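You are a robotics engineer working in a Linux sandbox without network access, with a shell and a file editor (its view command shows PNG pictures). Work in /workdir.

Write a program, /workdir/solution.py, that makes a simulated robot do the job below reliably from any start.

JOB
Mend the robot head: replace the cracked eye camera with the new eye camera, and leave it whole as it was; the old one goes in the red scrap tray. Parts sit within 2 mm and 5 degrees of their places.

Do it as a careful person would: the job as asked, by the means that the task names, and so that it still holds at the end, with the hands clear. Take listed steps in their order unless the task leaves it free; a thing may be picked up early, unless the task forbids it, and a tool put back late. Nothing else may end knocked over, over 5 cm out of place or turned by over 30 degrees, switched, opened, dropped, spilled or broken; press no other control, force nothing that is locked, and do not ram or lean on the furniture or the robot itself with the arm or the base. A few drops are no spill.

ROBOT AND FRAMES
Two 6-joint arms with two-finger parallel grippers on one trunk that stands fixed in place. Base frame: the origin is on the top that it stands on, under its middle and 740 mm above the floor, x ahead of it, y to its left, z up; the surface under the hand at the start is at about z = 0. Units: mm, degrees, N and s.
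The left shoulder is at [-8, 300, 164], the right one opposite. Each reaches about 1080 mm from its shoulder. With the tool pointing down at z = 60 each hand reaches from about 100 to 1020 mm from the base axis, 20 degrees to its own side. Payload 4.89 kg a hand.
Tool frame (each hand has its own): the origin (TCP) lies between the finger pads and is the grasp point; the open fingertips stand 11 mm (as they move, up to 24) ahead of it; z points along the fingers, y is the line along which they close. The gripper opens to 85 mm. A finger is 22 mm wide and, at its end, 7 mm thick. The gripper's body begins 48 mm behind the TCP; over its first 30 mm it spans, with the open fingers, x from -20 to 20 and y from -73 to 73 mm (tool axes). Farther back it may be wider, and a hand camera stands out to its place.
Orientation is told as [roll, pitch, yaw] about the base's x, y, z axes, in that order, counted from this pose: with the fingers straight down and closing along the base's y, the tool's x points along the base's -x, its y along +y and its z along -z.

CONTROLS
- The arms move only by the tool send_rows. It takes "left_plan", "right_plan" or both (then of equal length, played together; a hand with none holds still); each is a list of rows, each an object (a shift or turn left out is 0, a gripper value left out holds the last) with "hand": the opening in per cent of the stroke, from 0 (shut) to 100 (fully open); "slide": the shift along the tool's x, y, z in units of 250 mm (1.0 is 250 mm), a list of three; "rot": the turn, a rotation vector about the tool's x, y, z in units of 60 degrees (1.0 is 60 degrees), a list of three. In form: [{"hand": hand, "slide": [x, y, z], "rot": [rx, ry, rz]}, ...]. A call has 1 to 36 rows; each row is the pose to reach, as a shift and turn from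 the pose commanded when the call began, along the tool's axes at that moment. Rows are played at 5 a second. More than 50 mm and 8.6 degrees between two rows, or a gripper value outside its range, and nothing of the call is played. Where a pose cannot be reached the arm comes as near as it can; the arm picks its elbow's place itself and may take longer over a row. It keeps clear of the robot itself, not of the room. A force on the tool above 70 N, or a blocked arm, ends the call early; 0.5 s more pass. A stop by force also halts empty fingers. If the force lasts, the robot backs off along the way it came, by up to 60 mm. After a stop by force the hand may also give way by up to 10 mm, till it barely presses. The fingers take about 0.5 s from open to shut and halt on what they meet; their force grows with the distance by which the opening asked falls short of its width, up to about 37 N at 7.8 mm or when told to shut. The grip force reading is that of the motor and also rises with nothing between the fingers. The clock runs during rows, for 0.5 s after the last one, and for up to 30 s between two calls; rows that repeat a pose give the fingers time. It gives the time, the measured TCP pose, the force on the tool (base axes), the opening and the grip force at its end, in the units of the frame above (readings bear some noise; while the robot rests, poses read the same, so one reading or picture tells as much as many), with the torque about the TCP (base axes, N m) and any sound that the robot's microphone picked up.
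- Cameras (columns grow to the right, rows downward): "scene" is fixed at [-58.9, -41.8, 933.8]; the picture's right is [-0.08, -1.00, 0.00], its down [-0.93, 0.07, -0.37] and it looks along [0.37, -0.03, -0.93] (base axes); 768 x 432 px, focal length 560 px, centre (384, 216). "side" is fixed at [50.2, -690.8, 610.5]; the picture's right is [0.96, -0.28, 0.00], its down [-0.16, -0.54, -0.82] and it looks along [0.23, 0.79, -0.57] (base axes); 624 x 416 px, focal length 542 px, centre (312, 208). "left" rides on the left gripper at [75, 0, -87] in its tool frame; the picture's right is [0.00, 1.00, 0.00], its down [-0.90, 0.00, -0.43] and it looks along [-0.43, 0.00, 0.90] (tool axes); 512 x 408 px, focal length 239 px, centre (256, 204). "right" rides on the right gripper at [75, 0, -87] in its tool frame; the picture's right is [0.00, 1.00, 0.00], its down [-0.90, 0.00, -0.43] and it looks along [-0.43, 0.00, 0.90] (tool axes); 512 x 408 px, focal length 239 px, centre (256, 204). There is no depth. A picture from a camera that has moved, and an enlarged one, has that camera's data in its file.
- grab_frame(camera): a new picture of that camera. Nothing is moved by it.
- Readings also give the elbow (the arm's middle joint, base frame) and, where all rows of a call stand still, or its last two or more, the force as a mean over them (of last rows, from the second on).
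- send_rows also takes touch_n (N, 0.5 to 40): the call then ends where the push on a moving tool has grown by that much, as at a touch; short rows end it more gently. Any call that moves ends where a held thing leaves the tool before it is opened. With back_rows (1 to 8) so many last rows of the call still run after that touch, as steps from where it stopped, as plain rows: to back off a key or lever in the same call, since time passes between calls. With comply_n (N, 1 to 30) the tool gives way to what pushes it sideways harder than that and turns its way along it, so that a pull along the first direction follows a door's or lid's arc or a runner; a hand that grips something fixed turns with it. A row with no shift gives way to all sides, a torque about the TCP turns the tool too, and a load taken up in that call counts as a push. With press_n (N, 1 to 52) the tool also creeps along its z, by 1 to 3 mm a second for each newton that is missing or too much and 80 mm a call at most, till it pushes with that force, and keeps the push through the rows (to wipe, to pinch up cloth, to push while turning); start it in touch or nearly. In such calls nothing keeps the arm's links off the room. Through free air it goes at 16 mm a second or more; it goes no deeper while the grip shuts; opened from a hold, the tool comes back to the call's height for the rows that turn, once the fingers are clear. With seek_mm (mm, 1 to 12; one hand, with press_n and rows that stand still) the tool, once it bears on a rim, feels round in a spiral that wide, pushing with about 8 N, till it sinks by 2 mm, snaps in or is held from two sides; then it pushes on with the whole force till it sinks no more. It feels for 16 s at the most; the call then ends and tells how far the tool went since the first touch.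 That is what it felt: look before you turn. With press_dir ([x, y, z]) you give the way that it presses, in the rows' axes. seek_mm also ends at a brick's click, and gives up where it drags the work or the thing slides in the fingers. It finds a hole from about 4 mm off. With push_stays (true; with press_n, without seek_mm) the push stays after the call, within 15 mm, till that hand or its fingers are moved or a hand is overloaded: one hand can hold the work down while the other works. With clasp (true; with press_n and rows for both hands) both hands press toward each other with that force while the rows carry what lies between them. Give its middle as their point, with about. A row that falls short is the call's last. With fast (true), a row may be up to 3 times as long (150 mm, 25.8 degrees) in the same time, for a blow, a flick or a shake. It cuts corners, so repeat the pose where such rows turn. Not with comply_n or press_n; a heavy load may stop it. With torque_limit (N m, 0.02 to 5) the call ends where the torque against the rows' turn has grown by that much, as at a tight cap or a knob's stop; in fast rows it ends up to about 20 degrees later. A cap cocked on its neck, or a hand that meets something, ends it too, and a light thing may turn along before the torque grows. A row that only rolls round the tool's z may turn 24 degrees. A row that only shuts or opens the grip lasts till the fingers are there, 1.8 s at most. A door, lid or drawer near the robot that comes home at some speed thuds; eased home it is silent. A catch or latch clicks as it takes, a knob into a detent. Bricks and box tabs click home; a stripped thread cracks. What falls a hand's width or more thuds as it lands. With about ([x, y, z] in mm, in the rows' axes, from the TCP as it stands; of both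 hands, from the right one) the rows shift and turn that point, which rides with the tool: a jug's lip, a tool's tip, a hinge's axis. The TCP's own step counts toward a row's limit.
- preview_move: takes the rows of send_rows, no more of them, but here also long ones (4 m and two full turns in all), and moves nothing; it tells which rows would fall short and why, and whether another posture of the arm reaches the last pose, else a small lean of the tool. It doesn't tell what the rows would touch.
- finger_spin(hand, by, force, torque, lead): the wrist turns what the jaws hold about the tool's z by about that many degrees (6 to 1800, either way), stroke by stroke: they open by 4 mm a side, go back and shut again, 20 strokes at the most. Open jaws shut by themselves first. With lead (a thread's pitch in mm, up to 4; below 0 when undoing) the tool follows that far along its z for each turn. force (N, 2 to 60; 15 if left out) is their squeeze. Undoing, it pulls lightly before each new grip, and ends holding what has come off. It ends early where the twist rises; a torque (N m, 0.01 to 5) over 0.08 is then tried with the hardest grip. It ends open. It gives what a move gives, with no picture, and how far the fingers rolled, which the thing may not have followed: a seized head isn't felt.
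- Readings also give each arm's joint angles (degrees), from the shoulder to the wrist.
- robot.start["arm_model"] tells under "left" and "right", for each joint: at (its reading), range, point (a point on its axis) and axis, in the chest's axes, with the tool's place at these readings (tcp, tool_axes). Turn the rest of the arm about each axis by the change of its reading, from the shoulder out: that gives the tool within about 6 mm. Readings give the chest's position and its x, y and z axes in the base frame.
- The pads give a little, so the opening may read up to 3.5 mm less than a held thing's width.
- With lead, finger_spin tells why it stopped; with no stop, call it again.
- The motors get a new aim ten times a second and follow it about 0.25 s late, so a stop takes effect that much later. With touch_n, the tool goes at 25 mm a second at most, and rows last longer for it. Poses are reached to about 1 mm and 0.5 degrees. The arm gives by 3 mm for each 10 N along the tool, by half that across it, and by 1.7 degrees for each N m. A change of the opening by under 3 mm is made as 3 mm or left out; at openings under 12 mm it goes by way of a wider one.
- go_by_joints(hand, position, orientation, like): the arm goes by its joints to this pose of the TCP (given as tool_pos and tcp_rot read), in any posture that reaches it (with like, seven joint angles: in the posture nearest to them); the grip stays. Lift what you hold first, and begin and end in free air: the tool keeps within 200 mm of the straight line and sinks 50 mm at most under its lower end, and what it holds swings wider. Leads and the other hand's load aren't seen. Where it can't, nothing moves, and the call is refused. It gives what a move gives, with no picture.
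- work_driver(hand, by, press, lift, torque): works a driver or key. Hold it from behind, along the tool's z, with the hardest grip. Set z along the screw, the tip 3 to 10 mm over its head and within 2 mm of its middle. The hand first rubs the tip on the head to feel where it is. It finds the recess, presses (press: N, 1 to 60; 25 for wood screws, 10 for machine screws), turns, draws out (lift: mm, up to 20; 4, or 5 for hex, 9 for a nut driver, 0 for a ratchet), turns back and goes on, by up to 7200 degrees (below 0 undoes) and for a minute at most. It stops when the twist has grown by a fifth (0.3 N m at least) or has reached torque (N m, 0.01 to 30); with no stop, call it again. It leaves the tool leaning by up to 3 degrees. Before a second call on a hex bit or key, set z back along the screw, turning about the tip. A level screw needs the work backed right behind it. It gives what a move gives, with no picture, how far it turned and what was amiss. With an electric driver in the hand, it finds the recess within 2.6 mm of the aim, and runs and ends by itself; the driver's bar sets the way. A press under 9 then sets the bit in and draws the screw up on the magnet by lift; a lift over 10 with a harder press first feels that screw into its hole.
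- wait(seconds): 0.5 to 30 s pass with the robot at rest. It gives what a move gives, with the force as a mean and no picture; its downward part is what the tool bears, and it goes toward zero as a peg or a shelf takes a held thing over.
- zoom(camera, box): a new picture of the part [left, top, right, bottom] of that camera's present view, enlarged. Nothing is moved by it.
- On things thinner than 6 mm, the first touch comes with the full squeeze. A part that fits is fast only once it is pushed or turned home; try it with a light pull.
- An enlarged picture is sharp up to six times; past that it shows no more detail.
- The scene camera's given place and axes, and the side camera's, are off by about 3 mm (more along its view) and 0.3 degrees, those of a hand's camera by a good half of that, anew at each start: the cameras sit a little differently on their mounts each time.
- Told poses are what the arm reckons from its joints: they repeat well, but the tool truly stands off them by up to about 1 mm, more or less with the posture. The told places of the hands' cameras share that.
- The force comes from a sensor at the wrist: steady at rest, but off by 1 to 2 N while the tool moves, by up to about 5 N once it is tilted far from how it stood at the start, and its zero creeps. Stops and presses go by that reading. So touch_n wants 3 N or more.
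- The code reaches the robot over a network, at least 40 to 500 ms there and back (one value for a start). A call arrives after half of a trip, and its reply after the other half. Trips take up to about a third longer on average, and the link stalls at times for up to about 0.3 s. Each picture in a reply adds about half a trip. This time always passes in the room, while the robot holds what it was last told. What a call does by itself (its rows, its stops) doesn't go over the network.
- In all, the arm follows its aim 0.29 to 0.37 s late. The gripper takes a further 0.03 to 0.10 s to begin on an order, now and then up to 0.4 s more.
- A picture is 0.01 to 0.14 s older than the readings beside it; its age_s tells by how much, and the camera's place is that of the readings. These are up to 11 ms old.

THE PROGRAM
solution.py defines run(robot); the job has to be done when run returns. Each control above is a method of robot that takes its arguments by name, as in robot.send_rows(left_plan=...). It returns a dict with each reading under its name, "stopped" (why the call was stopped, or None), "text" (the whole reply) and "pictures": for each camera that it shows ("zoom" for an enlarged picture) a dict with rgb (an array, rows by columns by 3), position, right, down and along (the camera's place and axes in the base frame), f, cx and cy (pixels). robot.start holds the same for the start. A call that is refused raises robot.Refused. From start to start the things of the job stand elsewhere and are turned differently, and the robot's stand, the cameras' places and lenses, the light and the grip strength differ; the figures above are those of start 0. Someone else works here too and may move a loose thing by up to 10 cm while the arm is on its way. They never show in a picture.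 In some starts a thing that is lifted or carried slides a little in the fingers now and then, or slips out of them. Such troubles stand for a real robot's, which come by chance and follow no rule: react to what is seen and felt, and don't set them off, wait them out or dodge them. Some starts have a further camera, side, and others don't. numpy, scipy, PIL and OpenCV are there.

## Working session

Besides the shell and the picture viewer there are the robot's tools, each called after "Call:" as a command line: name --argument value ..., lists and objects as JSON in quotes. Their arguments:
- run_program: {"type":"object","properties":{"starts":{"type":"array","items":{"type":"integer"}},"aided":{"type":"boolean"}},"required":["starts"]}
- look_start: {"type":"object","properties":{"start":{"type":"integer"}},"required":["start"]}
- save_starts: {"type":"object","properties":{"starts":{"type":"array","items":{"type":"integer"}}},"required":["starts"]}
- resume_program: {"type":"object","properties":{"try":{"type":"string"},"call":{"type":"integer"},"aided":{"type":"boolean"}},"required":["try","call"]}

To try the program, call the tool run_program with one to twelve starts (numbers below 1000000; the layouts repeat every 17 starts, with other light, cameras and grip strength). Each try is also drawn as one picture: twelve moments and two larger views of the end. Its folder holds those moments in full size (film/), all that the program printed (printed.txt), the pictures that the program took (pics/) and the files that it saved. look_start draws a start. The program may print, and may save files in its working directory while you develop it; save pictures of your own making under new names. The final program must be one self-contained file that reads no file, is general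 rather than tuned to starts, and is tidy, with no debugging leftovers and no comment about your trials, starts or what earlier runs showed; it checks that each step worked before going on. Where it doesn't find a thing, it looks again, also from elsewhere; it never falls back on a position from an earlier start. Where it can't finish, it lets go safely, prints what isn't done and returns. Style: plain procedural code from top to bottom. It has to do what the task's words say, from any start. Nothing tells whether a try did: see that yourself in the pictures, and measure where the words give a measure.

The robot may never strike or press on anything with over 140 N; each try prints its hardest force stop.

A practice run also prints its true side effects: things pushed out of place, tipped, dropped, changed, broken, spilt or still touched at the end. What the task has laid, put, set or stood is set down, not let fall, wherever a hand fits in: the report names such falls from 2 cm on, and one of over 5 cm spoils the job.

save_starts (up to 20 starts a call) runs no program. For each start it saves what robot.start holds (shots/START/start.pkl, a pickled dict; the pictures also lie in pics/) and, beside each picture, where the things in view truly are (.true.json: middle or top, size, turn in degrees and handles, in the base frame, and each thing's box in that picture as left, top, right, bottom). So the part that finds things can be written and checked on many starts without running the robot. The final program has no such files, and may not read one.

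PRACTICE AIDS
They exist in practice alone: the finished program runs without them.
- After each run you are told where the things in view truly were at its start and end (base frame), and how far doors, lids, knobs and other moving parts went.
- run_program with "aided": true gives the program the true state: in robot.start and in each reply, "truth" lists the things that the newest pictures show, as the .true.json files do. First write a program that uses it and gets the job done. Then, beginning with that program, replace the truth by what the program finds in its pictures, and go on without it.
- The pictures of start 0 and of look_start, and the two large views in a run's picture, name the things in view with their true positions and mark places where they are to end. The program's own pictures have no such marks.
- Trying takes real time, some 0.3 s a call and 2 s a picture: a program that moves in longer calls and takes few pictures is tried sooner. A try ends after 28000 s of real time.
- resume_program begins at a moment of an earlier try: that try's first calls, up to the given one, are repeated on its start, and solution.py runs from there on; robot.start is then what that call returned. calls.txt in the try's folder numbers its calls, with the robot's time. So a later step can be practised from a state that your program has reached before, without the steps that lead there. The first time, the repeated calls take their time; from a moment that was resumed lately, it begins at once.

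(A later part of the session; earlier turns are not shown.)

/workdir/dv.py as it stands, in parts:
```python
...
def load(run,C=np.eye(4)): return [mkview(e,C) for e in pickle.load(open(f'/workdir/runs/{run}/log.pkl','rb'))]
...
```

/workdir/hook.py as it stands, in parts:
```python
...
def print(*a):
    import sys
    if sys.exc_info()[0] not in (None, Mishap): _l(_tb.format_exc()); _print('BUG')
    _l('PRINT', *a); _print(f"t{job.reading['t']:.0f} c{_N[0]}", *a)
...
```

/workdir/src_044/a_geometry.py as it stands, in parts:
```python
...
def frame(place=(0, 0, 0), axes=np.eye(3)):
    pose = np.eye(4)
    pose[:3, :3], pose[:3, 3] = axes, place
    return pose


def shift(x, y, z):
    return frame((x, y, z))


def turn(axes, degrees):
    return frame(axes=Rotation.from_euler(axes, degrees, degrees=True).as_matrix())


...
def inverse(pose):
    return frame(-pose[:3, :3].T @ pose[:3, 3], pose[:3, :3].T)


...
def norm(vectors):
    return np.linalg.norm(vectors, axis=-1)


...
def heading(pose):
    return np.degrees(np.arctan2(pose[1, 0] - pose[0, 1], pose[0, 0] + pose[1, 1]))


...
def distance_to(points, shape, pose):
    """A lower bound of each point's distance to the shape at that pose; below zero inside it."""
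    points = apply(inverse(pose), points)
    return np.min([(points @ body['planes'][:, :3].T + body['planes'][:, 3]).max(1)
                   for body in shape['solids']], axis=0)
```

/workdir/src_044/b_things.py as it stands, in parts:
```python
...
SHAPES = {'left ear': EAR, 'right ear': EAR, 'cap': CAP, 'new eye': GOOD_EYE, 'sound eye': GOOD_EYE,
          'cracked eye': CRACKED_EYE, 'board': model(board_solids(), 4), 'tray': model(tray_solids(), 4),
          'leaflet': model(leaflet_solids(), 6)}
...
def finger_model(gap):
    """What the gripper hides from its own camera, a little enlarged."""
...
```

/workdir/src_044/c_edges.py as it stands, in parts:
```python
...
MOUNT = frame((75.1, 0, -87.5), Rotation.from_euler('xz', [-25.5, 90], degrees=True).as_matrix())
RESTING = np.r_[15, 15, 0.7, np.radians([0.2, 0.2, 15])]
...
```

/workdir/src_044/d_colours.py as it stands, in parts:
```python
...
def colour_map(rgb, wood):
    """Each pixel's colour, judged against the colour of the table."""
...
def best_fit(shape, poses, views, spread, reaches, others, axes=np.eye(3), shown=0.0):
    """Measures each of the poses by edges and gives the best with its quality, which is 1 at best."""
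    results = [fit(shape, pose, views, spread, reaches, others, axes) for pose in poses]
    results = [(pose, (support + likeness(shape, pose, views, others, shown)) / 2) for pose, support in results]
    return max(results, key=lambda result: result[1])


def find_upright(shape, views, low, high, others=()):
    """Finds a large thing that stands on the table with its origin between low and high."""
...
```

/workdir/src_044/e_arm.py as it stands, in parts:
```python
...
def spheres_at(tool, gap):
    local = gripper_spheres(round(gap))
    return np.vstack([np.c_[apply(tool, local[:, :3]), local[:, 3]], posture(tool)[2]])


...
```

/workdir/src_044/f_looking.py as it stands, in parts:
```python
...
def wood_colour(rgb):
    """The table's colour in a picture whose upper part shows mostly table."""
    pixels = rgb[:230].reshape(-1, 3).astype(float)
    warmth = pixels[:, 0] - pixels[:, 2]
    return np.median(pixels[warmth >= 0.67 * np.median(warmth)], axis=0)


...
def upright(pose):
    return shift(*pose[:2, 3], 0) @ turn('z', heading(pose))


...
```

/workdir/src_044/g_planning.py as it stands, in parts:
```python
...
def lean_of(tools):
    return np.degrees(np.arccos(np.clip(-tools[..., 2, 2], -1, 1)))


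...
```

Call:
run_program --starts '[5010,5078,5017,7000,7001,7002]'

```text
start 5010: the program ran to its end; ended at 599 s after 404 calls; force stops 0; side effects: none; picture: runs/045_start5010/film.png
truly, at the start (base frame, mm): robot head middle [216.0, 10.0, 56.0], turned -159.0 degrees; skull cap middle [225.0, -11.0, 101.0], turned -159.0 degrees; eye camera middle [232.0, 28.0, 89.0], turned -159.0 degrees; eye camera middle [142.0, -232.0, 23.0], turned 170.0 degrees; pointed ear middle [264.0, -20.0, 127.0], turned -159.0 degrees; pointed ear middle [202.0, -44.0, 127.0], turned -159.0 degrees; cracked eye camera middle [193.0, 13.0, 89.0], turned -159.0 degrees; head scrap top [176.0, 208.0, 4.0], turned -70.0 degrees; head leaflet middle [481.0, 108.0, 133.0], turned -86.0 degrees; spare eye board middle [184.0, -213.0, 14.0], turned -82.0 degrees
truly, at the end (base frame, mm): robot head middle [216.0, 10.0, 56.0], turned -159.0 degrees; skull cap middle [225.0, -11.0, 101.0], turned -159.0 degrees; eye camera middle [232.0, 28.0, 89.0], turned -159.0 degrees; eye camera middle [193.0, 13.0, 89.0], turned -159.0 degrees; pointed ear middle [263.0, -20.0, 127.0], turned -159.0 degrees; pointed ear middle [202.0, -44.0, 127.0], turned -159.0 degrees; cracked eye camera middle [177.0, 208.0, 16.0], turned 40.0 degrees; head scrap top [176.0, 208.0, 4.0], turned -70.0 degrees; head leaflet middle [481.0, 108.0, 133.0], turned -86.0 degrees; spare eye board middle [184.0, -213.0, 14.0], turned -82.0 degrees; red scrap tray middle [176.0, 208.0, 14.0], turned -70.0 degrees
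The head is mended and the cracked eye is in the tray.

start 5078: the program ran to its end; ended at 491 s after 401 calls; force stops 0; side effects: none; picture: runs/045_start5078/film.png
truly, at the start (base frame, mm): robot head middle [216.0, 10.0, 56.0], turned -159.0 degrees; skull cap middle [225.0, -11.0, 101.0], turned -159.0 degrees; eye camera middle [232.0, 28.0, 89.0], turned -159.0 degrees; eye camera middle [142.0, -232.0, 23.0], turned 170.0 degrees; pointed ear middle [264.0, -20.0, 127.0], turned -159.0 degrees; pointed ear middle [202.0, -44.0, 127.0], turned -159.0 degrees; cracked eye camera middle [193.0, 13.0, 89.0], turned -159.0 degrees; head scrap top [176.0, 208.0, 4.0], turned -70.0 degrees; head leaflet middle [481.0, 108.0, 133.0], turned -86.0 degrees; spare eye board middle [184.0, -213.0, 14.0], turned -82.0 degrees; red scrap tray middle [176.0, 208.0, 14.0], turned -70.0 degrees
truly, at the end (base frame, mm): robot head middle [216.0, 10.0, 56.0], turned -159.0 degrees; skull cap middle [225.0, -11.0, 101.0], turned -159.0 degrees; eye camera middle [232.0, 28.0, 89.0], turned -159.0 degrees; eye camera middle [193.0, 13.0, 89.0], turned -159.0 degrees; pointed ear middle [263.0, -20.0, 127.0], turned -160.0 degrees; pointed ear middle [202.0, -44.0, 127.0], turned -159.0 degrees; cracked eye camera middle [176.0, 206.0, 16.0], turned 40.0 degrees; head scrap top [176.0, 208.0, 4.0], turned -70.0 degrees; head leaflet middle [481.0, 108.0, 133.0], turned -86.0 degrees; spare eye board middle [184.0, -213.0, 14.0], turned -82.0 degrees; red scrap tray middle [176.0, 208.0, 14.0], turned -70.0 degrees
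The head is mended and the cracked eye is in the tray.

start 5017: the program ran to its end; ended at 807 s after 530 calls; force stops 0; side effects: none; picture: runs/045_start5017/film.png
truly, at the start (base frame, mm): robot head middle [265.0, -45.0, 56.0], turned -116.0 degrees; skull cap middle [286.0, -55.0, 101.0], turned -116.0 degrees; eye camera middle [223.0, -304.0, 23.0], turned 72.0 degrees; pointed ear middle [320.0, -35.0, 127.0], turned -116.0 degrees; pointed ear middle [291.0, -94.0, 127.0], turned -116.0 degrees; head scrap top [220.0, 160.0, 4.0], turned -84.0 degrees; head leaflet middle [532.0, -27.0, 133.0], turned -79.0 degrees; spare eye board middle [206.0, -352.0, 14.0], turned -104.0 degrees; leg controller chassis middle [540.0, -100.0, 645.0], turned 0.0 degrees; motor card board middle [540.0, 140.0, 614.0], turned -90.0 degrees
truly, at the end (base frame, mm): robot head middle [265.0, -45.0, 56.0], turned -116.0 degrees; skull cap middle [286.0, -55.0, 101.0], turned -116.0 degrees; eye camera middle [246.0, -59.0, 89.0], turned -116.0 degrees; pointed ear middle [320.0, -35.0, 127.0], turned -117.0 degrees; pointed ear middle [291.0, -94.0, 127.0], turned -117.0 degrees; cracked eye camera middle [209.0, 163.0, 16.0], turned -100.0 degrees; head scrap top [220.0, 160.0, 4.0], turned -84.0 degrees; spare eye board middle [206.0, -352.0, 14.0], turned -104.0 degrees; red scrap tray middle [220.0, 160.0, 14.0], turned -84.0 degrees; head leaflet middle [532.0, -27.0, 133.0], turned -79.0 degrees; motor card board middle [540.0, 140.0, 614.0], turned -90.0 degrees
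Trouble: the new eye is not where it was.
Trouble: the new eye has turned in the fingers.
Trouble: the cap slipped out of the fingers.
The head is mended and the cracked eye is in the tray.

start 7000: the program ran to its end; ended at 679 s after 438 calls; force stops 0; side effects: none; picture: runs/045_start7000/film.png
truly, at the start (base frame, mm): robot head middle [208.0, -101.0, 56.0], turned -56.0 degrees; skull cap middle [228.0, -88.0, 101.0], turned -56.0 degrees; eye camera middle [188.0, -89.0, 89.0], turned -56.0 degrees; eye camera middle [224.0, -411.0, 12.0], turned -38.0 degrees; pointed ear middle [228.0, -48.0, 127.0], turned -56.0 degrees; pointed ear middle [264.0, -103.0, 127.0], turned -56.0 degrees; cracked eye camera middle [211.0, -124.0, 89.0], turned -56.0 degrees; head scrap top [251.0, 186.0, 4.0], turned -123.0 degrees; head leaflet middle [538.0, -12.0, 133.0], turned -82.0 degrees; red scrap tray middle [251.0, 186.0, 14.0], turned -123.0 degrees; leg controller chassis middle [540.0, -100.0, 645.0], turned 0.0 degrees; spare eye board middle [207.0, -308.0, 14.0], turned -73.0 degrees; motor card board middle [540.0, 140.0, 614.0], turned -90.0 degrees; purple motor card middle [482.0, 53.0, 635.0], turned -90.0 degrees; purple motor card middle [482.0, 109.0, 635.0], turned -90.0 degrees; purple motor card middle [482.0, 165.0, 635.0], turned -90.0 degrees
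truly, at the end (base frame, mm): robot head middle [208.0, -101.0, 56.0], turned -56.0 degrees; skull cap middle [228.0, -88.0, 101.0], turned -57.0 degrees; eye camera middle [188.0, -89.0, 89.0], turned -56.0 degrees; eye camera middle [211.0, -125.0, 89.0], turned -56.0 degrees; pointed ear middle [228.0, -48.0, 127.0], turned -56.0 degrees; pointed ear middle [264.0, -103.0, 127.0], turned -56.0 degrees; cracked eye camera middle [241.0, 181.0, 16.0], turned -60.0 degrees; head scrap top [251.0, 186.0, 4.0], turned -123.0 degrees; spare eye board middle [207.0, -308.0, 14.0], turned -73.0 degrees; red scrap tray middle [251.0, 186.0, 14.0], turned -123.0 degrees; head leaflet middle [538.0, -12.0, 133.0], turned -82.0 degrees; purple motor card middle [482.0, 221.0, 635.0], turned -90.0 degrees; motor card board middle [540.0, 140.0, 614.0], turned -90.0 degrees; purple motor card middle [482.0, 165.0, 635.0], turned -90.0 degrees; orange clamp bar middle [548.0, 140.0, 623.0], turned -90.0 degrees; black thumb nut middle [598.0, 170.0, 619.0], turned -90.0 degrees
Trouble: the hand met something on its way down.
Trouble: the right ear slipped out of the fingers.
The head is mended and the cracked eye is in the tray.

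start 7001: the program ran to its end; ended at 658 s after 421 calls; force stops 0; side effects: none; picture: runs/045_start7001/film.png
truly, at the start (base frame, mm): robot head middle [290.0, -69.0, 56.0], turned -70.0 degrees; skull cap middle [311.0, -61.0, 101.0], turned -70.0 degrees; eye camera middle [272.0, -53.0, 89.0], turned -70.0 degrees; eye camera middle [198.0, -358.0, 23.0], turned -20.0 degrees; pointed ear middle [321.0, -22.0, 127.0], turned -70.0 degrees; pointed ear middle [343.0, -84.0, 127.0], turned -70.0 degrees; cracked eye camera middle [287.0, -92.0, 89.0], turned -70.0 degrees; head scrap top [196.0, 125.0, 4.0], turned -75.0 degrees; head leaflet middle [537.0, -74.0, 133.0], turned -82.0 degrees; red scrap tray middle [196.0, 125.0, 14.0], turned -75.0 degrees; spare eye board middle [217.0, -330.0, 14.0], turned -72.0 degrees
truly, at the end (base frame, mm): robot head middle [290.0, -69.0, 56.0], turned -70.0 degrees; skull cap middle [311.0, -60.0, 101.0], turned -70.0 degrees; eye camera middle [272.0, -53.0, 89.0], turned -70.0 degrees; eye camera middle [286.0, -92.0, 89.0], turned -70.0 degrees; pointed ear middle [321.0, -22.0, 127.0], turned -70.0 degrees; pointed ear middle [343.0, -84.0, 127.0], turned -70.0 degrees; cracked eye camera middle [186.0, 120.0, 16.0], turned -60.0 degrees; head scrap top [196.0, 125.0, 4.0], turned -75.0 degrees; spare eye board middle [217.0, -330.0, 14.0], turned -72.0 degrees; head leaflet middle [537.0, -74.0, 133.0], turned -82.0 degrees; red scrap tray middle [196.0, 125.0, 14.0], turned -75.0 degrees
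Trouble: the cap slipped out of the fingers.
The head is mended and the cracked eye is in the tray.

start 7002: the program ran to its end; ended at 433 s after 366 calls; force stops 0; side effects: none; picture: runs/045_start7002/film.png
truly, at the start (base frame, mm): robot head middle [186.0, -117.0, 56.0], turned -127.0 degrees; skull cap middle [205.0, -130.0, 101.0], turned -127.0 degrees; eye camera middle [252.0, -285.0, 23.0], turned 91.0 degrees; pointed ear middle [242.0, -117.0, 127.0], turned -127.0 degrees; pointed ear middle [202.0, -170.0, 127.0], turned -127.0 degrees; cracked eye camera middle [165.0, -127.0, 89.0], turned -127.0 degrees; head scrap top [194.0, 163.0, 4.0], turned -84.0 degrees; head leaflet middle [530.0, -73.0, 133.0], turned -77.0 degrees; red scrap tray middle [194.0, 163.0, 14.0], turned -84.0 degrees; spare eye board middle [239.0, -336.0, 14.0], turned -98.0 degrees; motor card board middle [540.0, 140.0, 614.0], turned -90.0 degrees
truly, at the end (base frame, mm): robot head middle [186.0, -117.0, 56.0], turned -127.0 degrees; skull cap middle [205.0, -131.0, 101.0], turned -127.0 degrees; eye camera middle [190.0, -93.0, 89.0], turned -127.0 degrees; eye camera middle [165.0, -127.0, 90.0], turned -127.0 degrees; pointed ear middle [242.0, -117.0, 127.0], turned -127.0 degrees; pointed ear middle [202.0, -170.0, 127.0], turned -127.0 degrees; cracked eye camera middle [196.0, 162.0, 16.0], turned -80.0 degrees; head scrap top [194.0, 163.0, 4.0], turned -84.0 degrees; spare eye board middle [239.0, -336.0, 14.0], turned -98.0 degrees; head leaflet middle [530.0, -73.0, 133.0], turned -77.0 degrees; red scrap tray middle [194.0, 163.0, 14.0], turned -84.0 degrees; motor card board middle [540.0, 140.0, 614.0], turned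 -90.0 degrees
The head is mended and the cracked eye is in the tray.
```

```bash
cd /workdir; grep -v preview runs/045_start7000/calls.txt | sed -n 18,62p | awk '{printf "%s:%s:%s  ",$1,$2,$4}'; echo; python3 - <<'EOF'
import glob,cv2,json,numpy as np
fs=sorted(glob.glob('runs/045_start7000/pics/*.png'))
fs=[f for f in fs if '000_' not in f.split('/')[-1]][7:25]
ims=[]
for f in fs:
    im=cv2.resize(cv2.imread(f),(213,170)); j=json.load(open(f[:-3]+'json')) if glob.glob(f[:-3]+'json') else {}
    cv2.putText(im,f.split('/')[-1][:3]+' '+str(np.round(j.get('position',[])).astype(int).tolist()),(2,12),0,.42,(0,255,255),1); ims.append(im)
cv2.imwrite('m1.png',np.vstack([np.hstack(ims[k:k+6]) for k in (0,6,12)]))
EOF
```

```text
32:38.6:zoom  35:42.8:send_rows  36:43.1:zoom  39:47.3:send_rows  40:47.7:zoom  43:52.7:send_rows  44:53.1:zoom  48:60.3:send_rows  49:64.7:send_rows  50:67.3:send_rows  51:73.2:send_rows  52:73.6:zoom  53:75.2:send_rows  54:77.8:send_rows  57:80.0:send_rows  58:87.5:send_rows  61:92.8:send_rows  62:96.0:send_rows  63:96.4:grab_frame  66:99.4:send_rows  67:99.8:grab_frame  70:103.0:send_rows  71:103.4:grab_frame  74:109.4:send_rows  75:109.7:zoom  78:113.8:send_rows  79:114.2:zoom  82:119.6:send_rows  83:121.2:send_rows  84:121.5:zoom  88:128.5:send_rows  89:130.7:send_rows  90:136.8:send_rows  91:137.1:zoom  92:138.8:send_rows  93:141.9:send_rows  94:143.7:send_rows  95:145.4:send_rows  96:147.9:send_rows  97:148.3:zoom  101:152.8:send_rows  102:162.1:send_rows  103:164.2:send_rows  104:164.6:grab_frame  105:165.1:zoom  
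```

View /workdir/m1.png

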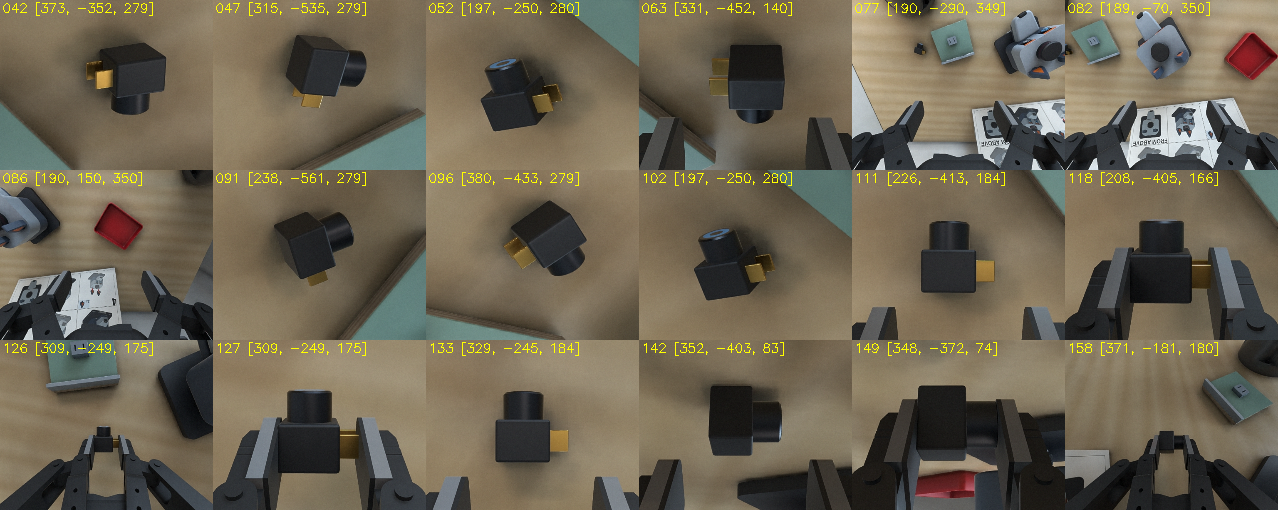

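Call:
run_program --starts '[7003,7004,7005,7007,7008,7009]'

```text
start 7003: the program ran to its end; ended at 463 s after 358 calls; force stops 0; side effects: none; picture: runs/046_start7003/film.png
truly, at the start (base frame, mm): robot head middle [348.0, -124.0, 56.0], turned -90.0 degrees; skull cap middle [371.0, -124.0, 101.0], turned -90.0 degrees; eye camera middle [337.0, -103.0, 89.0], turned -90.0 degrees; eye camera middle [219.0, -345.0, 15.0], turned -137.0 degrees; pointed ear middle [393.0, -91.0, 127.0], turned -90.0 degrees; pointed ear middle [393.0, -157.0, 127.0], turned -90.0 degrees; cracked eye camera middle [337.0, -145.0, 89.0], turned -90.0 degrees; head scrap top [248.0, 169.0, 4.0], turned -77.0 degrees; purple motor card middle [532.0, 103.0, 635.0], turned -90.0 degrees; purple motor card middle [532.0, 159.0, 635.0], turned -90.0 degrees; fuse and relay board middle [590.0, -290.0, 614.0], turned -90.0 degrees; spare eye board middle [291.0, -267.0, 14.0], turned -94.0 degrees; motor card board middle [590.0, 190.0, 614.0], turned -90.0 degrees; purple motor card middle [532.0, 215.0, 635.0], turned -90.0 degrees; leg controller chassis middle [590.0, -50.0, 645.0], turned 0.0 degrees; orange clamp bar middle [598.0, 190.0, 623.0], turned -90.0 degrees
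truly, at the end (base frame, mm): robot head middle [348.0, -124.0, 56.0], turned -90.0 degrees; skull cap middle [371.0, -124.0, 101.0], turned -90.0 degrees; eye camera middle [337.0, -103.0, 89.0], turned -90.0 degrees; eye camera middle [338.0, -145.0, 89.0], turned -90.0 degrees; pointed ear middle [393.0, -91.0, 127.0], turned -90.0 degrees; pointed ear middle [393.0, -157.0, 127.0], turned -90.0 degrees; cracked eye camera middle [230.0, 165.0, 16.0], turned -80.0 degrees; head scrap top [248.0, 169.0, 4.0], turned -77.0 degrees; spare eye board middle [291.0, -267.0, 14.0], turned -94.0 degrees; red scrap tray middle [248.0, 169.0, 14.0], turned -77.0 degrees; purple motor card middle [532.0, 271.0, 635.0], turned -90.0 degrees; motor card board middle [590.0, 190.0, 614.0], turned -90.0 degrees; purple motor card middle [532.0, 215.0, 635.0], turned -90.0 degrees; head leaflet middle [604.0, -71.0, 133.0], turned -88.0 degrees; orange clamp bar middle [598.0, 190.0, 623.0], turned -90.0 degrees; purple motor card middle [532.0, 159.0, 635.0], turned -90.0 degrees
The head is mended and the cracked eye is in the tray.

start 7004: the program ran to its end; ended at 546 s after 377 calls; force stops 0; side effects: none; picture: runs/046_start7004/film.png
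truly, at the start (base frame, mm): robot head middle [233.0, -79.0, 56.0], turned -137.0 degrees; skull cap middle [248.0, -96.0, 101.0], turned -137.0 degrees; eye camera middle [241.0, -56.0, 89.0], turned -137.0 degrees; eye camera middle [221.0, -233.0, 14.0], turned 172.0 degrees; pointed ear middle [288.0, -89.0, 127.0], turned -137.0 degrees; pointed ear middle [239.0, -134.0, 127.0], turned -137.0 degrees; cracked eye camera middle [210.0, -85.0, 89.0], turned -137.0 degrees; head scrap top [284.0, 137.0, 4.0], turned -87.0 degrees; red scrap tray middle [284.0, 137.0, 14.0], turned -87.0 degrees; head leaflet middle [583.0, -33.0, 133.0], turned -82.0 degrees; spare eye board middle [283.0, -278.0, 14.0], turned -98.0 degrees
truly, at the end (base frame, mm): robot head middle [233.0, -79.0, 56.0], turned -137.0 degrees; skull cap middle [249.0, -95.0, 101.0], turned -137.0 degrees; eye camera middle [241.0, -56.0, 89.0], turned -137.0 degrees; eye camera middle [210.0, -85.0, 89.0], turned -137.0 degrees; pointed ear middle [287.0, -89.0, 127.0], turned -137.0 degrees; pointed ear middle [239.0, -134.0, 127.0], turned -138.0 degrees; cracked eye camera middle [279.0, 145.0, 16.0], turned -140.0 degrees; head scrap top [284.0, 137.0, 4.0], turned -87.0 degrees; spare eye board middle [283.0, -278.0, 14.0], turned -98.0 degrees; red scrap tray middle [284.0, 137.0, 14.0], turned -87.0 degrees; head leaflet middle [583.0, -33.0, 133.0], turned -82.0 degrees
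The head is mended and the cracked eye is in the tray.

start 7005: the program ran to its end; ended at 481 s after 358 calls; force stops 0; side effects: none; picture: runs/046_start7005/film.png
truly, at the start (base frame, mm): robot head middle [174.0, -3.0, 56.0], turned -105.0 degrees; skull cap middle [196.0, -9.0, 101.0], turned -105.0 degrees; eye camera middle [169.0, 20.0, 89.0], turned -105.0 degrees; eye camera middle [192.0, -218.0, 23.0], turned -139.0 degrees; pointed ear middle [226.0, 17.0, 127.0], turned -105.0 degrees; pointed ear middle [209.0, -47.0, 127.0], turned -105.0 degrees; cracked eye camera middle [158.0, -21.0, 89.0], turned -105.0 degrees; head scrap top [246.0, 233.0, 4.0], turned -121.0 degrees; head leaflet middle [545.0, 61.0, 133.0], turned -87.0 degrees; spare eye board middle [227.0, -175.0, 14.0], turned -118.0 degrees; red scrap tray middle [246.0, 233.0, 14.0], turned -121.0 degrees
truly, at the end (base frame, mm): robot head middle [174.0, -3.0, 56.0], turned -105.0 degrees; skull cap middle [197.0, -9.0, 101.0], turned -105.0 degrees; eye camera middle [169.0, 20.0, 89.0], turned -105.0 degrees; eye camera middle [158.0, -21.0, 89.0], turned -105.0 degrees; pointed ear middle [226.0, 17.0, 127.0], turned -105.0 degrees; pointed ear middle [209.0, -47.0, 127.0], turned -105.0 degrees; cracked eye camera middle [236.0, 234.0, 16.0], turned -100.0 degrees; head scrap top [246.0, 233.0, 4.0], turned -121.0 degrees; spare eye board middle [227.0, -175.0, 14.0], turned -118.0 degrees; head leaflet middle [545.0, 61.0, 133.0], turned -87.0 degrees; red scrap tray middle [246.0, 233.0, 14.0], turned -121.0 degrees
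The head is mended and the cracked eye is in the tray.

start 7007: the program ran to its end; ended at 616 s after 411 calls; force stops 0; side effects: none; picture: runs/046_start7007/film.png
truly, at the start (base frame, mm): robot head middle [248.0, -67.0, 56.0], turned -45.0 degrees; skull cap middle [265.0, -51.0, 101.0], turned -45.0 degrees; eye camera middle [226.0, -60.0, 89.0], turned -45.0 degrees; eye camera middle [203.0, -220.0, 15.0], turned -163.0 degrees; pointed ear middle [257.0, -12.0, 127.0], turned -45.0 degrees; pointed ear middle [304.0, -58.0, 127.0], turned -45.0 degrees; cracked eye camera middle [256.0, -89.0, 89.0], turned -45.0 degrees; head scrap top [244.0, 135.0, 4.0], turned -94.0 degrees; spare eye board middle [283.0, -244.0, 14.0], turned -89.0 degrees; purple motor card middle [532.0, 103.0, 635.0], turned -90.0 degrees; head leaflet middle [587.0, -121.0, 133.0], turned -78.0 degrees; motor card board middle [590.0, 190.0, 614.0], turned -90.0 degrees; leg controller chassis middle [590.0, -50.0, 645.0], turned 0.0 degrees; red scrap tray middle [244.0, 135.0, 14.0], turned -94.0 degrees; green blade fuse middle [528.0, -206.0, 628.0], turned -90.0 degrees; red blade fuse middle [528.0, -262.0, 628.0], turned -90.0 degrees
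truly, at the end (base frame, mm): robot head middle [248.0, -67.0, 56.0], turned -45.0 degrees; skull cap middle [265.0, -50.0, 101.0], turned -45.0 degrees; eye camera middle [226.0, -60.0, 89.0], turned -45.0 degrees; eye camera middle [256.0, -90.0, 89.0], turned -45.0 degrees; pointed ear middle [257.0, -12.0, 127.0], turned -45.0 degrees; pointed ear middle [304.0, -58.0, 127.0], turned -44.0 degrees; cracked eye camera middle [238.0, 126.0, 16.0], turned -40.0 degrees; head scrap top [244.0, 135.0, 4.0], turned -94.0 degrees; spare eye board middle [283.0, -244.0, 14.0], turned -89.0 degrees; red scrap tray middle [244.0, 135.0, 14.0], turned -94.0 degrees; head leaflet middle [587.0, -121.0, 133.0], turned -78.0 degrees; motor card board middle [590.0, 190.0, 614.0], turned -90.0 degrees; purple motor card middle [532.0, 103.0, 635.0], turned -90.0 degrees; red blade fuse middle [528.0, -262.0, 628.0], turned -90.0 degrees; green blade fuse middle [528.0, -206.0, 628.0], turned -90.0 degrees
The head is mended and the cracked eye is in the tray.

start 7008: the program ran to its end; ended at 595 s after 358 calls; force stops 0; side effects: none; picture: runs/046_start7008/film.png
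truly, at the start (base frame, mm): robot head middle [213.0, -54.0, 56.0], turned -61.0 degrees; skull cap middle [233.0, -43.0, 101.0], turned -61.0 degrees; eye camera middle [193.0, -41.0, 89.0], turned -61.0 degrees; eye camera middle [198.0, -292.0, 23.0], turned 51.0 degrees; pointed ear middle [236.0, -3.0, 127.0], turned -61.0 degrees; pointed ear middle [269.0, -61.0, 127.0], turned -61.0 degrees; cracked eye camera middle [214.0, -78.0, 89.0], turned -61.0 degrees; head scrap top [203.0, 149.0, 4.0], turned -90.0 degrees; head leaflet middle [544.0, -207.0, 133.0], turned -81.0 degrees; spare eye board middle [238.0, -290.0, 14.0], turned -87.0 degrees; red scrap tray middle [203.0, 149.0, 14.0], turned -90.0 degrees
truly, at the end (base frame, mm): robot head middle [213.0, -54.0, 56.0], turned -61.0 degrees; skull cap middle [234.0, -43.0, 101.0], turned -61.0 degrees; eye camera middle [193.0, -41.0, 89.0], turned -61.0 degrees; eye camera middle [214.0, -78.0, 89.0], turned -60.0 degrees; pointed ear middle [236.0, -3.0, 127.0], turned -60.0 degrees; pointed ear middle [269.0, -61.0, 127.0], turned -60.0 degrees; cracked eye camera middle [195.0, 143.0, 16.0], turned -60.0 degrees; head scrap top [203.0, 149.0, 4.0], turned -90.0 degrees; spare eye board middle [238.0, -290.0, 14.0], turned -87.0 degrees; head leaflet middle [549.0, -206.0, 133.0], turned -82.0 degrees; red scrap tray middle [203.0, 149.0, 14.0], turned -90.0 degrees
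The head is mended and the cracked eye is in the tray.

start 7009: the program ran to its end; ended at 514 s after 394 calls; force stops 0; side effects: none; picture: runs/046_start7009/film.png
truly, at the start (base frame, mm): robot head middle [255.0, -108.0, 56.0], turned -159.0 degrees; skull cap middle [264.0, -129.0, 101.0], turned -159.0 degrees; eye camera middle [271.0, -90.0, 89.0], turned -159.0 degrees; eye camera middle [182.0, -321.0, 23.0], turned -155.0 degrees; pointed ear middle [303.0, -138.0, 127.0], turned -159.0 degrees; pointed ear middle [241.0, -162.0, 127.0], turned -159.0 degrees; cracked eye camera middle [232.0, -105.0, 89.0], turned -159.0 degrees; head scrap top [205.0, 129.0, 4.0], turned -100.0 degrees; head leaflet middle [524.0, -111.0, 133.0], turned -83.0 degrees; red blade fuse middle [478.0, -312.0, 628.0], turned -90.0 degrees; red scrap tray middle [205.0, 129.0, 14.0], turned -100.0 degrees; spare eye board middle [230.0, -311.0, 14.0], turned -79.0 degrees; yellow blade fuse middle [478.0, -368.0, 628.0], turned -90.0 degrees; green blade fuse middle [478.0, -256.0, 628.0], turned -90.0 degrees; fuse and relay board middle [540.0, -340.0, 614.0], turned -90.0 degrees; purple motor card middle [482.0, 54.0, 635.0], turned -90.0 degrees
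truly, at the end (base frame, mm): robot head middle [255.0, -108.0, 56.0], turned -159.0 degrees; skull cap middle [264.0, -129.0, 101.0], turned -159.0 degrees; eye camera middle [271.0, -90.0, 89.0], turned -159.0 degrees; eye camera middle [232.0, -106.0, 89.0], turned -159.0 degrees; pointed ear middle [303.0, -138.0, 127.0], turned -159.0 degrees; pointed ear middle [241.0, -162.0, 127.0], turned -160.0 degrees; cracked eye camera middle [203.0, 140.0, 16.0], turned -160.0 degrees; head scrap top [205.0, 129.0, 4.0], turned -100.0 degrees; spare eye board middle [230.0, -311.0, 14.0], turned -79.0 degrees; head leaflet middle [524.0, -111.0, 133.0], turned -83.0 degrees; red scrap tray middle [205.0, 129.0, 14.0], turned -100.0 degrees; purple motor card middle [482.0, 222.0, 635.0], turned -90.0 degrees; motor card board middle [540.0, 140.0, 614.0], turned -90.0 degrees; purple motor card middle [482.0, 166.0, 635.0], turned -90.0 degrees; green blade fuse middle [478.0, -256.0, 628.0], turned -90.0 degrees; purple motor card middle [482.0, 110.0, 635.0], turned -90.0 degrees
The head is mended and the cracked eye is in the tray.
```

```bash
cd /workdir; python3 - <<'EOF'
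import cv2,glob,numpy as np
fs=sorted(glob.glob('runs/046_start7008/film/*.png'))
ims=[cv2.resize(cv2.imread(f),(320,200)) for f in fs]
for f,im in zip(fs,ims): cv2.putText(im,f.split('/')[-1][:-4],(2,12),0,.45,(0,255,255),1)
cv2.imwrite('m1.png',np.vstack([np.hstack(ims[k:k+4]) for k in (0,4,8)]))
EOF
cat > t43.py <<'EOF'
import sys,glob,json,cv2,numpy as np
for _f in sorted(glob.glob('/workdir/src/*.py')): exec(compile(open(_f).read(),_f,'exec'))
run=sys.argv[1]; L=shift(float(sys.argv[2]),float(sys.argv[3]),0)@turn('z',float(sys.argv[4])); wood=None
for f in sorted(glob.glob(f'runs/{run}/pics/*.json')):
    if '000_' in f.split('/')[-1]: continue
    j=json.load(open(f)); cam=frame(j['position'],Rotation.from_matrix(np.c_[j['right'],j['down'],j['along']]).as_matrix()); tool=cam@inverse(MOUNT)
    sp=spheres_at(tool,40); d=(distance_to(sp[:,:3],SHAPES['leaflet'],L)-sp[:,3]); s=''
    if f.endswith('right.json'):
        rgb=cv2.imread(f[:-4]+'png')[...,::-1].copy(); wood=wood_colour(rgb) if wood is None else wood
        v=dict(rgb=rgb,colours=colour_map(rgb,wood),camera=cam,f=j['f'],centre=np.array([j['cx'],j['cy']]),tool=tool,fingers=finger_model(85))
        P,q=best_fit(SHAPES['leaflet'],[L],[v],RESTING*[1,1,.1,1,1,1],(6,4,2.5,2),())
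        if q>0.6: s=f'leaflet {P[:2,3].round(1)} {heading(P):.1f} q{q:.2f}'
    if s or d.min()<25: print(f.split('/')[-1][:-5],tool[:3,3].round(),round(float(lean_of(tool))),'clear',d.min().round(),len(d)-d.argmin(),s)
EOF
python3 t43.py 046_start7008 544 -207 -81
```

```text
014_right [ 264. -289.  261.] 0 clear 269.0 125 leaflet [ 547.8 -209.9] -80.5 q0.90
018_right [265. -70. 262.] 0 clear 239.0 125 leaflet [ 547.6 -206. ] -80.6 q0.93
023_right [265. 150. 262.] 0 clear 209.0 130 leaflet [ 547.1 -206.5] -80.5 q0.82
085_right [ 364. -129.   63.] 44 clear -7.0 10 leaflet [ 541.5 -184.3] -80.5 q0.74
086_zoom [ 364. -129.   63.] 44 clear -7.0 10 
093_zoom [ 381. -101.   71.] 44 clear -14.0 10 
176_right [375. -45.  73.] 0 clear 37.0 139 leaflet [ 550.3 -203.9] -81.2 q0.71
260_zoom [ 382. -160.   79.] 23 clear 2.0 10 
267_zoom [ 366. -152.   59.] 22 clear 7.0 10 
```

View /workdir/m1.png

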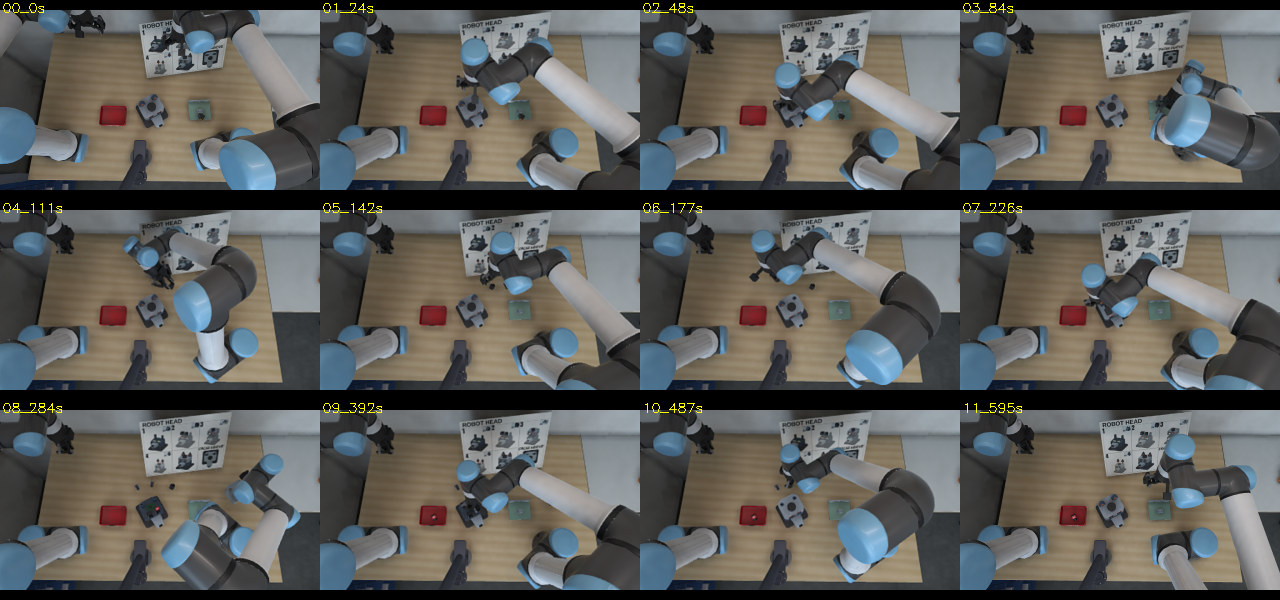

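```bash
cd /workdir && cat > t44.py <<'EOF'
import sys,glob,json,cv2,time,numpy as np
for _f in sorted(glob.glob('/workdir/src/*.py')): exec(compile(open(_f).read(),_f,'exec'))
TRUE={15:(530,-73,-77),16:(604,-71,-88),0:(583,-33,-82),1:(545,61,-87),2:(532,-27,-79),3:(587,-121,-78),4:(544,-207,-81),5:(524,-111,-83),6:(541,-76,-87),7:(523,-4,-87),8:(582,-29,-93),9:(500,-131,-95),10:(530,-68,-97),11:(572,-47,-88),12:(481,108,-86),13:(538,-12,-82),14:(537,-74,-82)}
def survey_views(d):
    V=[];wood=None
    for f in [f for f in sorted(glob.glob(d+'/pics/*_right.json')) if '000_' not in f.split('/')[-1]][:3]:
        j=json.load(open(f)); cam=frame(j['position'],Rotation.from_matrix(np.c_[j['right'],j['down'],j['along']]).as_matrix())
        rgb=cv2.imread(f[:-4]+'png')[...,::-1].copy(); wood=wood_colour(rgb) if wood is None else wood
        g=max(115/wood.mean(),1); rgb=cv2.convertScaleAbs(rgb,alpha=g)
        V.append(dict(rgb=rgb,colours=colour_map(rgb,g*wood),camera=cam,f=j['f'],centre=np.array([j['cx'],j['cy']]),tool=cam@inverse(MOUNT),fingers=finger_model(85)))
    return V
RUNS=sorted(glob.glob('runs/03[123]_start*')+glob.glob('runs/04[456]_start*'))
def truth(d): return np.array(TRUE[int(d.split('start')[1])%17],float)
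if __name__=='__main__':
  for d in RUNS:
    V=survey_views(d); t=time.time(); P,q=find_upright(SHAPES['leaflet'],V,(70,-540),(640,400)); e=np.r_[P[:2,3],heading(P)]-truth(d)
    print(d[5:],e.round(),round(q,2),'<<<' if norm(e)>9 else '',end='; ')
EOF
python3 t44.py
```

```text
031_start100 [ 0.  8. -1.] 0.81 ; 031_start101 [ -2. -12. -11.] 0.59 <<<; 031_start102 [ 6. -9.  0.] 0.83 <<<; 031_start103 [2. 2. 0.] 0.91 ; 031_start104 [-2.  0.  0.] 0.91 ; 031_start105 [ 6. -9. -0.] 0.83 <<<; 032_start106 [ 7. -9.  0.] 0.84 <<<; 032_start107 [-1.  1. -1.] 0.81 ; 032_start108 [ 3. 11.  0.] 0.84 <<<; 032_start109 [-0. -2. -0.] 0.93 ; 032_start110 [ 5. -2. -1.] 0.74 ; 032_start111 [ 4. -2. -0.] 0.94 ; 033_start112 [ 3. -2.  0.] 0.85 ; 033_start113 [0. 1. 0.] 0.87 ; 033_start114 [ 0. -5. -0.] 0.93 ; 033_start115 [0. 1. 1.] 0.92 ; 033_start116 [-5. -4. -3.] 0.72 ; 033_start2001 [-0.  1. -0.] 0.92 ; 044_start128 [-1. -0. -0.] 0.92 ; 044_start160 [ 3. -1. -1.] 0.91 ; 044_start5001 [-2. -1. -1.] 0.92 ; 044_start5007 [-0. -2. -0.] 0.93 ; 044_start5043 [ 2.  8. -0.] 0.81 ; 044_start5052 [19. -8. -7.] 0.64 <<<; 045_start5010 [ 1. -0. -0.] 0.91 ; 045_start5017 [ 4.  2. -1.] 0.82 ; 045_start5078 [ 4. -1. -0.] 0.91 ; 045_start7000 [-0.  3.  0.] 0.95 ; 045_start7001 [1. 1. 0.] 0.87 ; 045_start7002 [ 8.  9. -2.] 0.74 <<<; 046_start7003 [-12. -33. -23.] 0.43 <<<; 046_start7004 [ 0.  0. -0.] 0.93 ; 046_start7005 [-0.  1.  0.] 0.92 ; 046_start7007 [ 8. -2. -0.] 0.89 ; 046_start7008 [ 6. -5.  1.] 0.91 ; 046_start7009 [ 6. -4. -1.] 0.91 ; 
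```

```bash
cd /workdir && cat > t45.py <<'EOF'
from t44 import *
L=SHAPES['leaflet']
for d in RUNS:
    V=survey_views(d); P,q=find_upright(L,V,(70,-540),(640,400)); e=np.r_[P[:2,3],heading(P)]-truth(d)
    if q>0.88: continue
    T=shift(*truth(d)[:2],0)@turn('z',truth(d)[2]); PT,qt=best_fit(L,[T],V,RESTING,(4,2.5,2),())
    t=time.time(); out=[]
    for r in range(3):
        near=[shift(x,y,0)@upright(P)@turn('z',a) for x,y,a in itertools.product((-10,0,10),(-10,0,10),(-5,0,5))]
        P2,q2=best_fit(L,near,V,RESTING,(9,5,3,2),())
        better=q2>q+0.02
        if q2>q: P,q=P2,q2
        out.append(f'{(np.r_[P[:2,3],heading(P)]-truth(d)).round()} {q:.2f}')
        if not better or q>0.88: break
    print(d[9:],e.round(),'| true',round(qt,2),'|',*out,f'{time.time()-t:.0f}s')
EOF
python3 t45.py
```

```text
start100 [ 0.  8. -1.] | true 0.9 | [ 2.  0. -1.] 0.90 1s
start101 [ -2. -12. -11.] | true 0.85 | [ 2. -9. -5.] 0.72 [14. -2. -0.] 0.87 [14. -2. -0.] 0.88 2s
start102 [ 6. -9.  0.] | true 0.76 | [ 5.  2. -0.] 0.91 1s
start105 [ 6. -9. -0.] | true 0.92 | [ 1.  0. -0.] 0.92 1s
start106 [ 7. -9.  0.] | true 0.92 | [ 2. -2.  0.] 0.92 1s
start107 [-1.  1. -1.] | true 0.81 | [-1.  1. -1.] 0.82 1s
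start108 [ 3. 11.  0.] | true 0.92 | [ 2.  3. -0.] 0.92 1s
start110 [ 5. -2. -1.] | true 0.75 | [ 9. -1. -0.] 0.90 1s
start112 [ 3. -2.  0.] | true 0.85 | [ 4. -2.  0.] 0.85 1s
start113 [0. 1. 0.] | true 0.87 | [ 3. -1. -0.] 0.87 1s
start116 [-5. -4. -3.] | true 0.89 | [ 3.  0. -0.] 0.89 1s
start5043 [ 2.  8. -0.] | true 0.87 | [ 3. -1.  0.] 0.87 [ 3. -1.  0.] 0.87 2s
start5052 [19. -8. -7.] | true 0.91 | [ 9. -3. -0.] 0.87 [-1. -3. -1.] 0.92 1s
start5017 [ 4.  2. -1.] | true 0.91 | [ 2. -2.  0.] 0.91 1s
start7001 [1. 1. 0.] | true 0.87 | [1. 1. 0.] 0.87 1s
start7002 [ 8.  9. -2.] | true 0.91 | [ 5.  2. -0.] 0.91 1s
start7003 [-12. -33. -23.] | true 0.73 | [  1. -10. -11.] 0.56 [ 1. -3. -3.] 0.74 [ 6.  1. -0.] 0.85 2s
```

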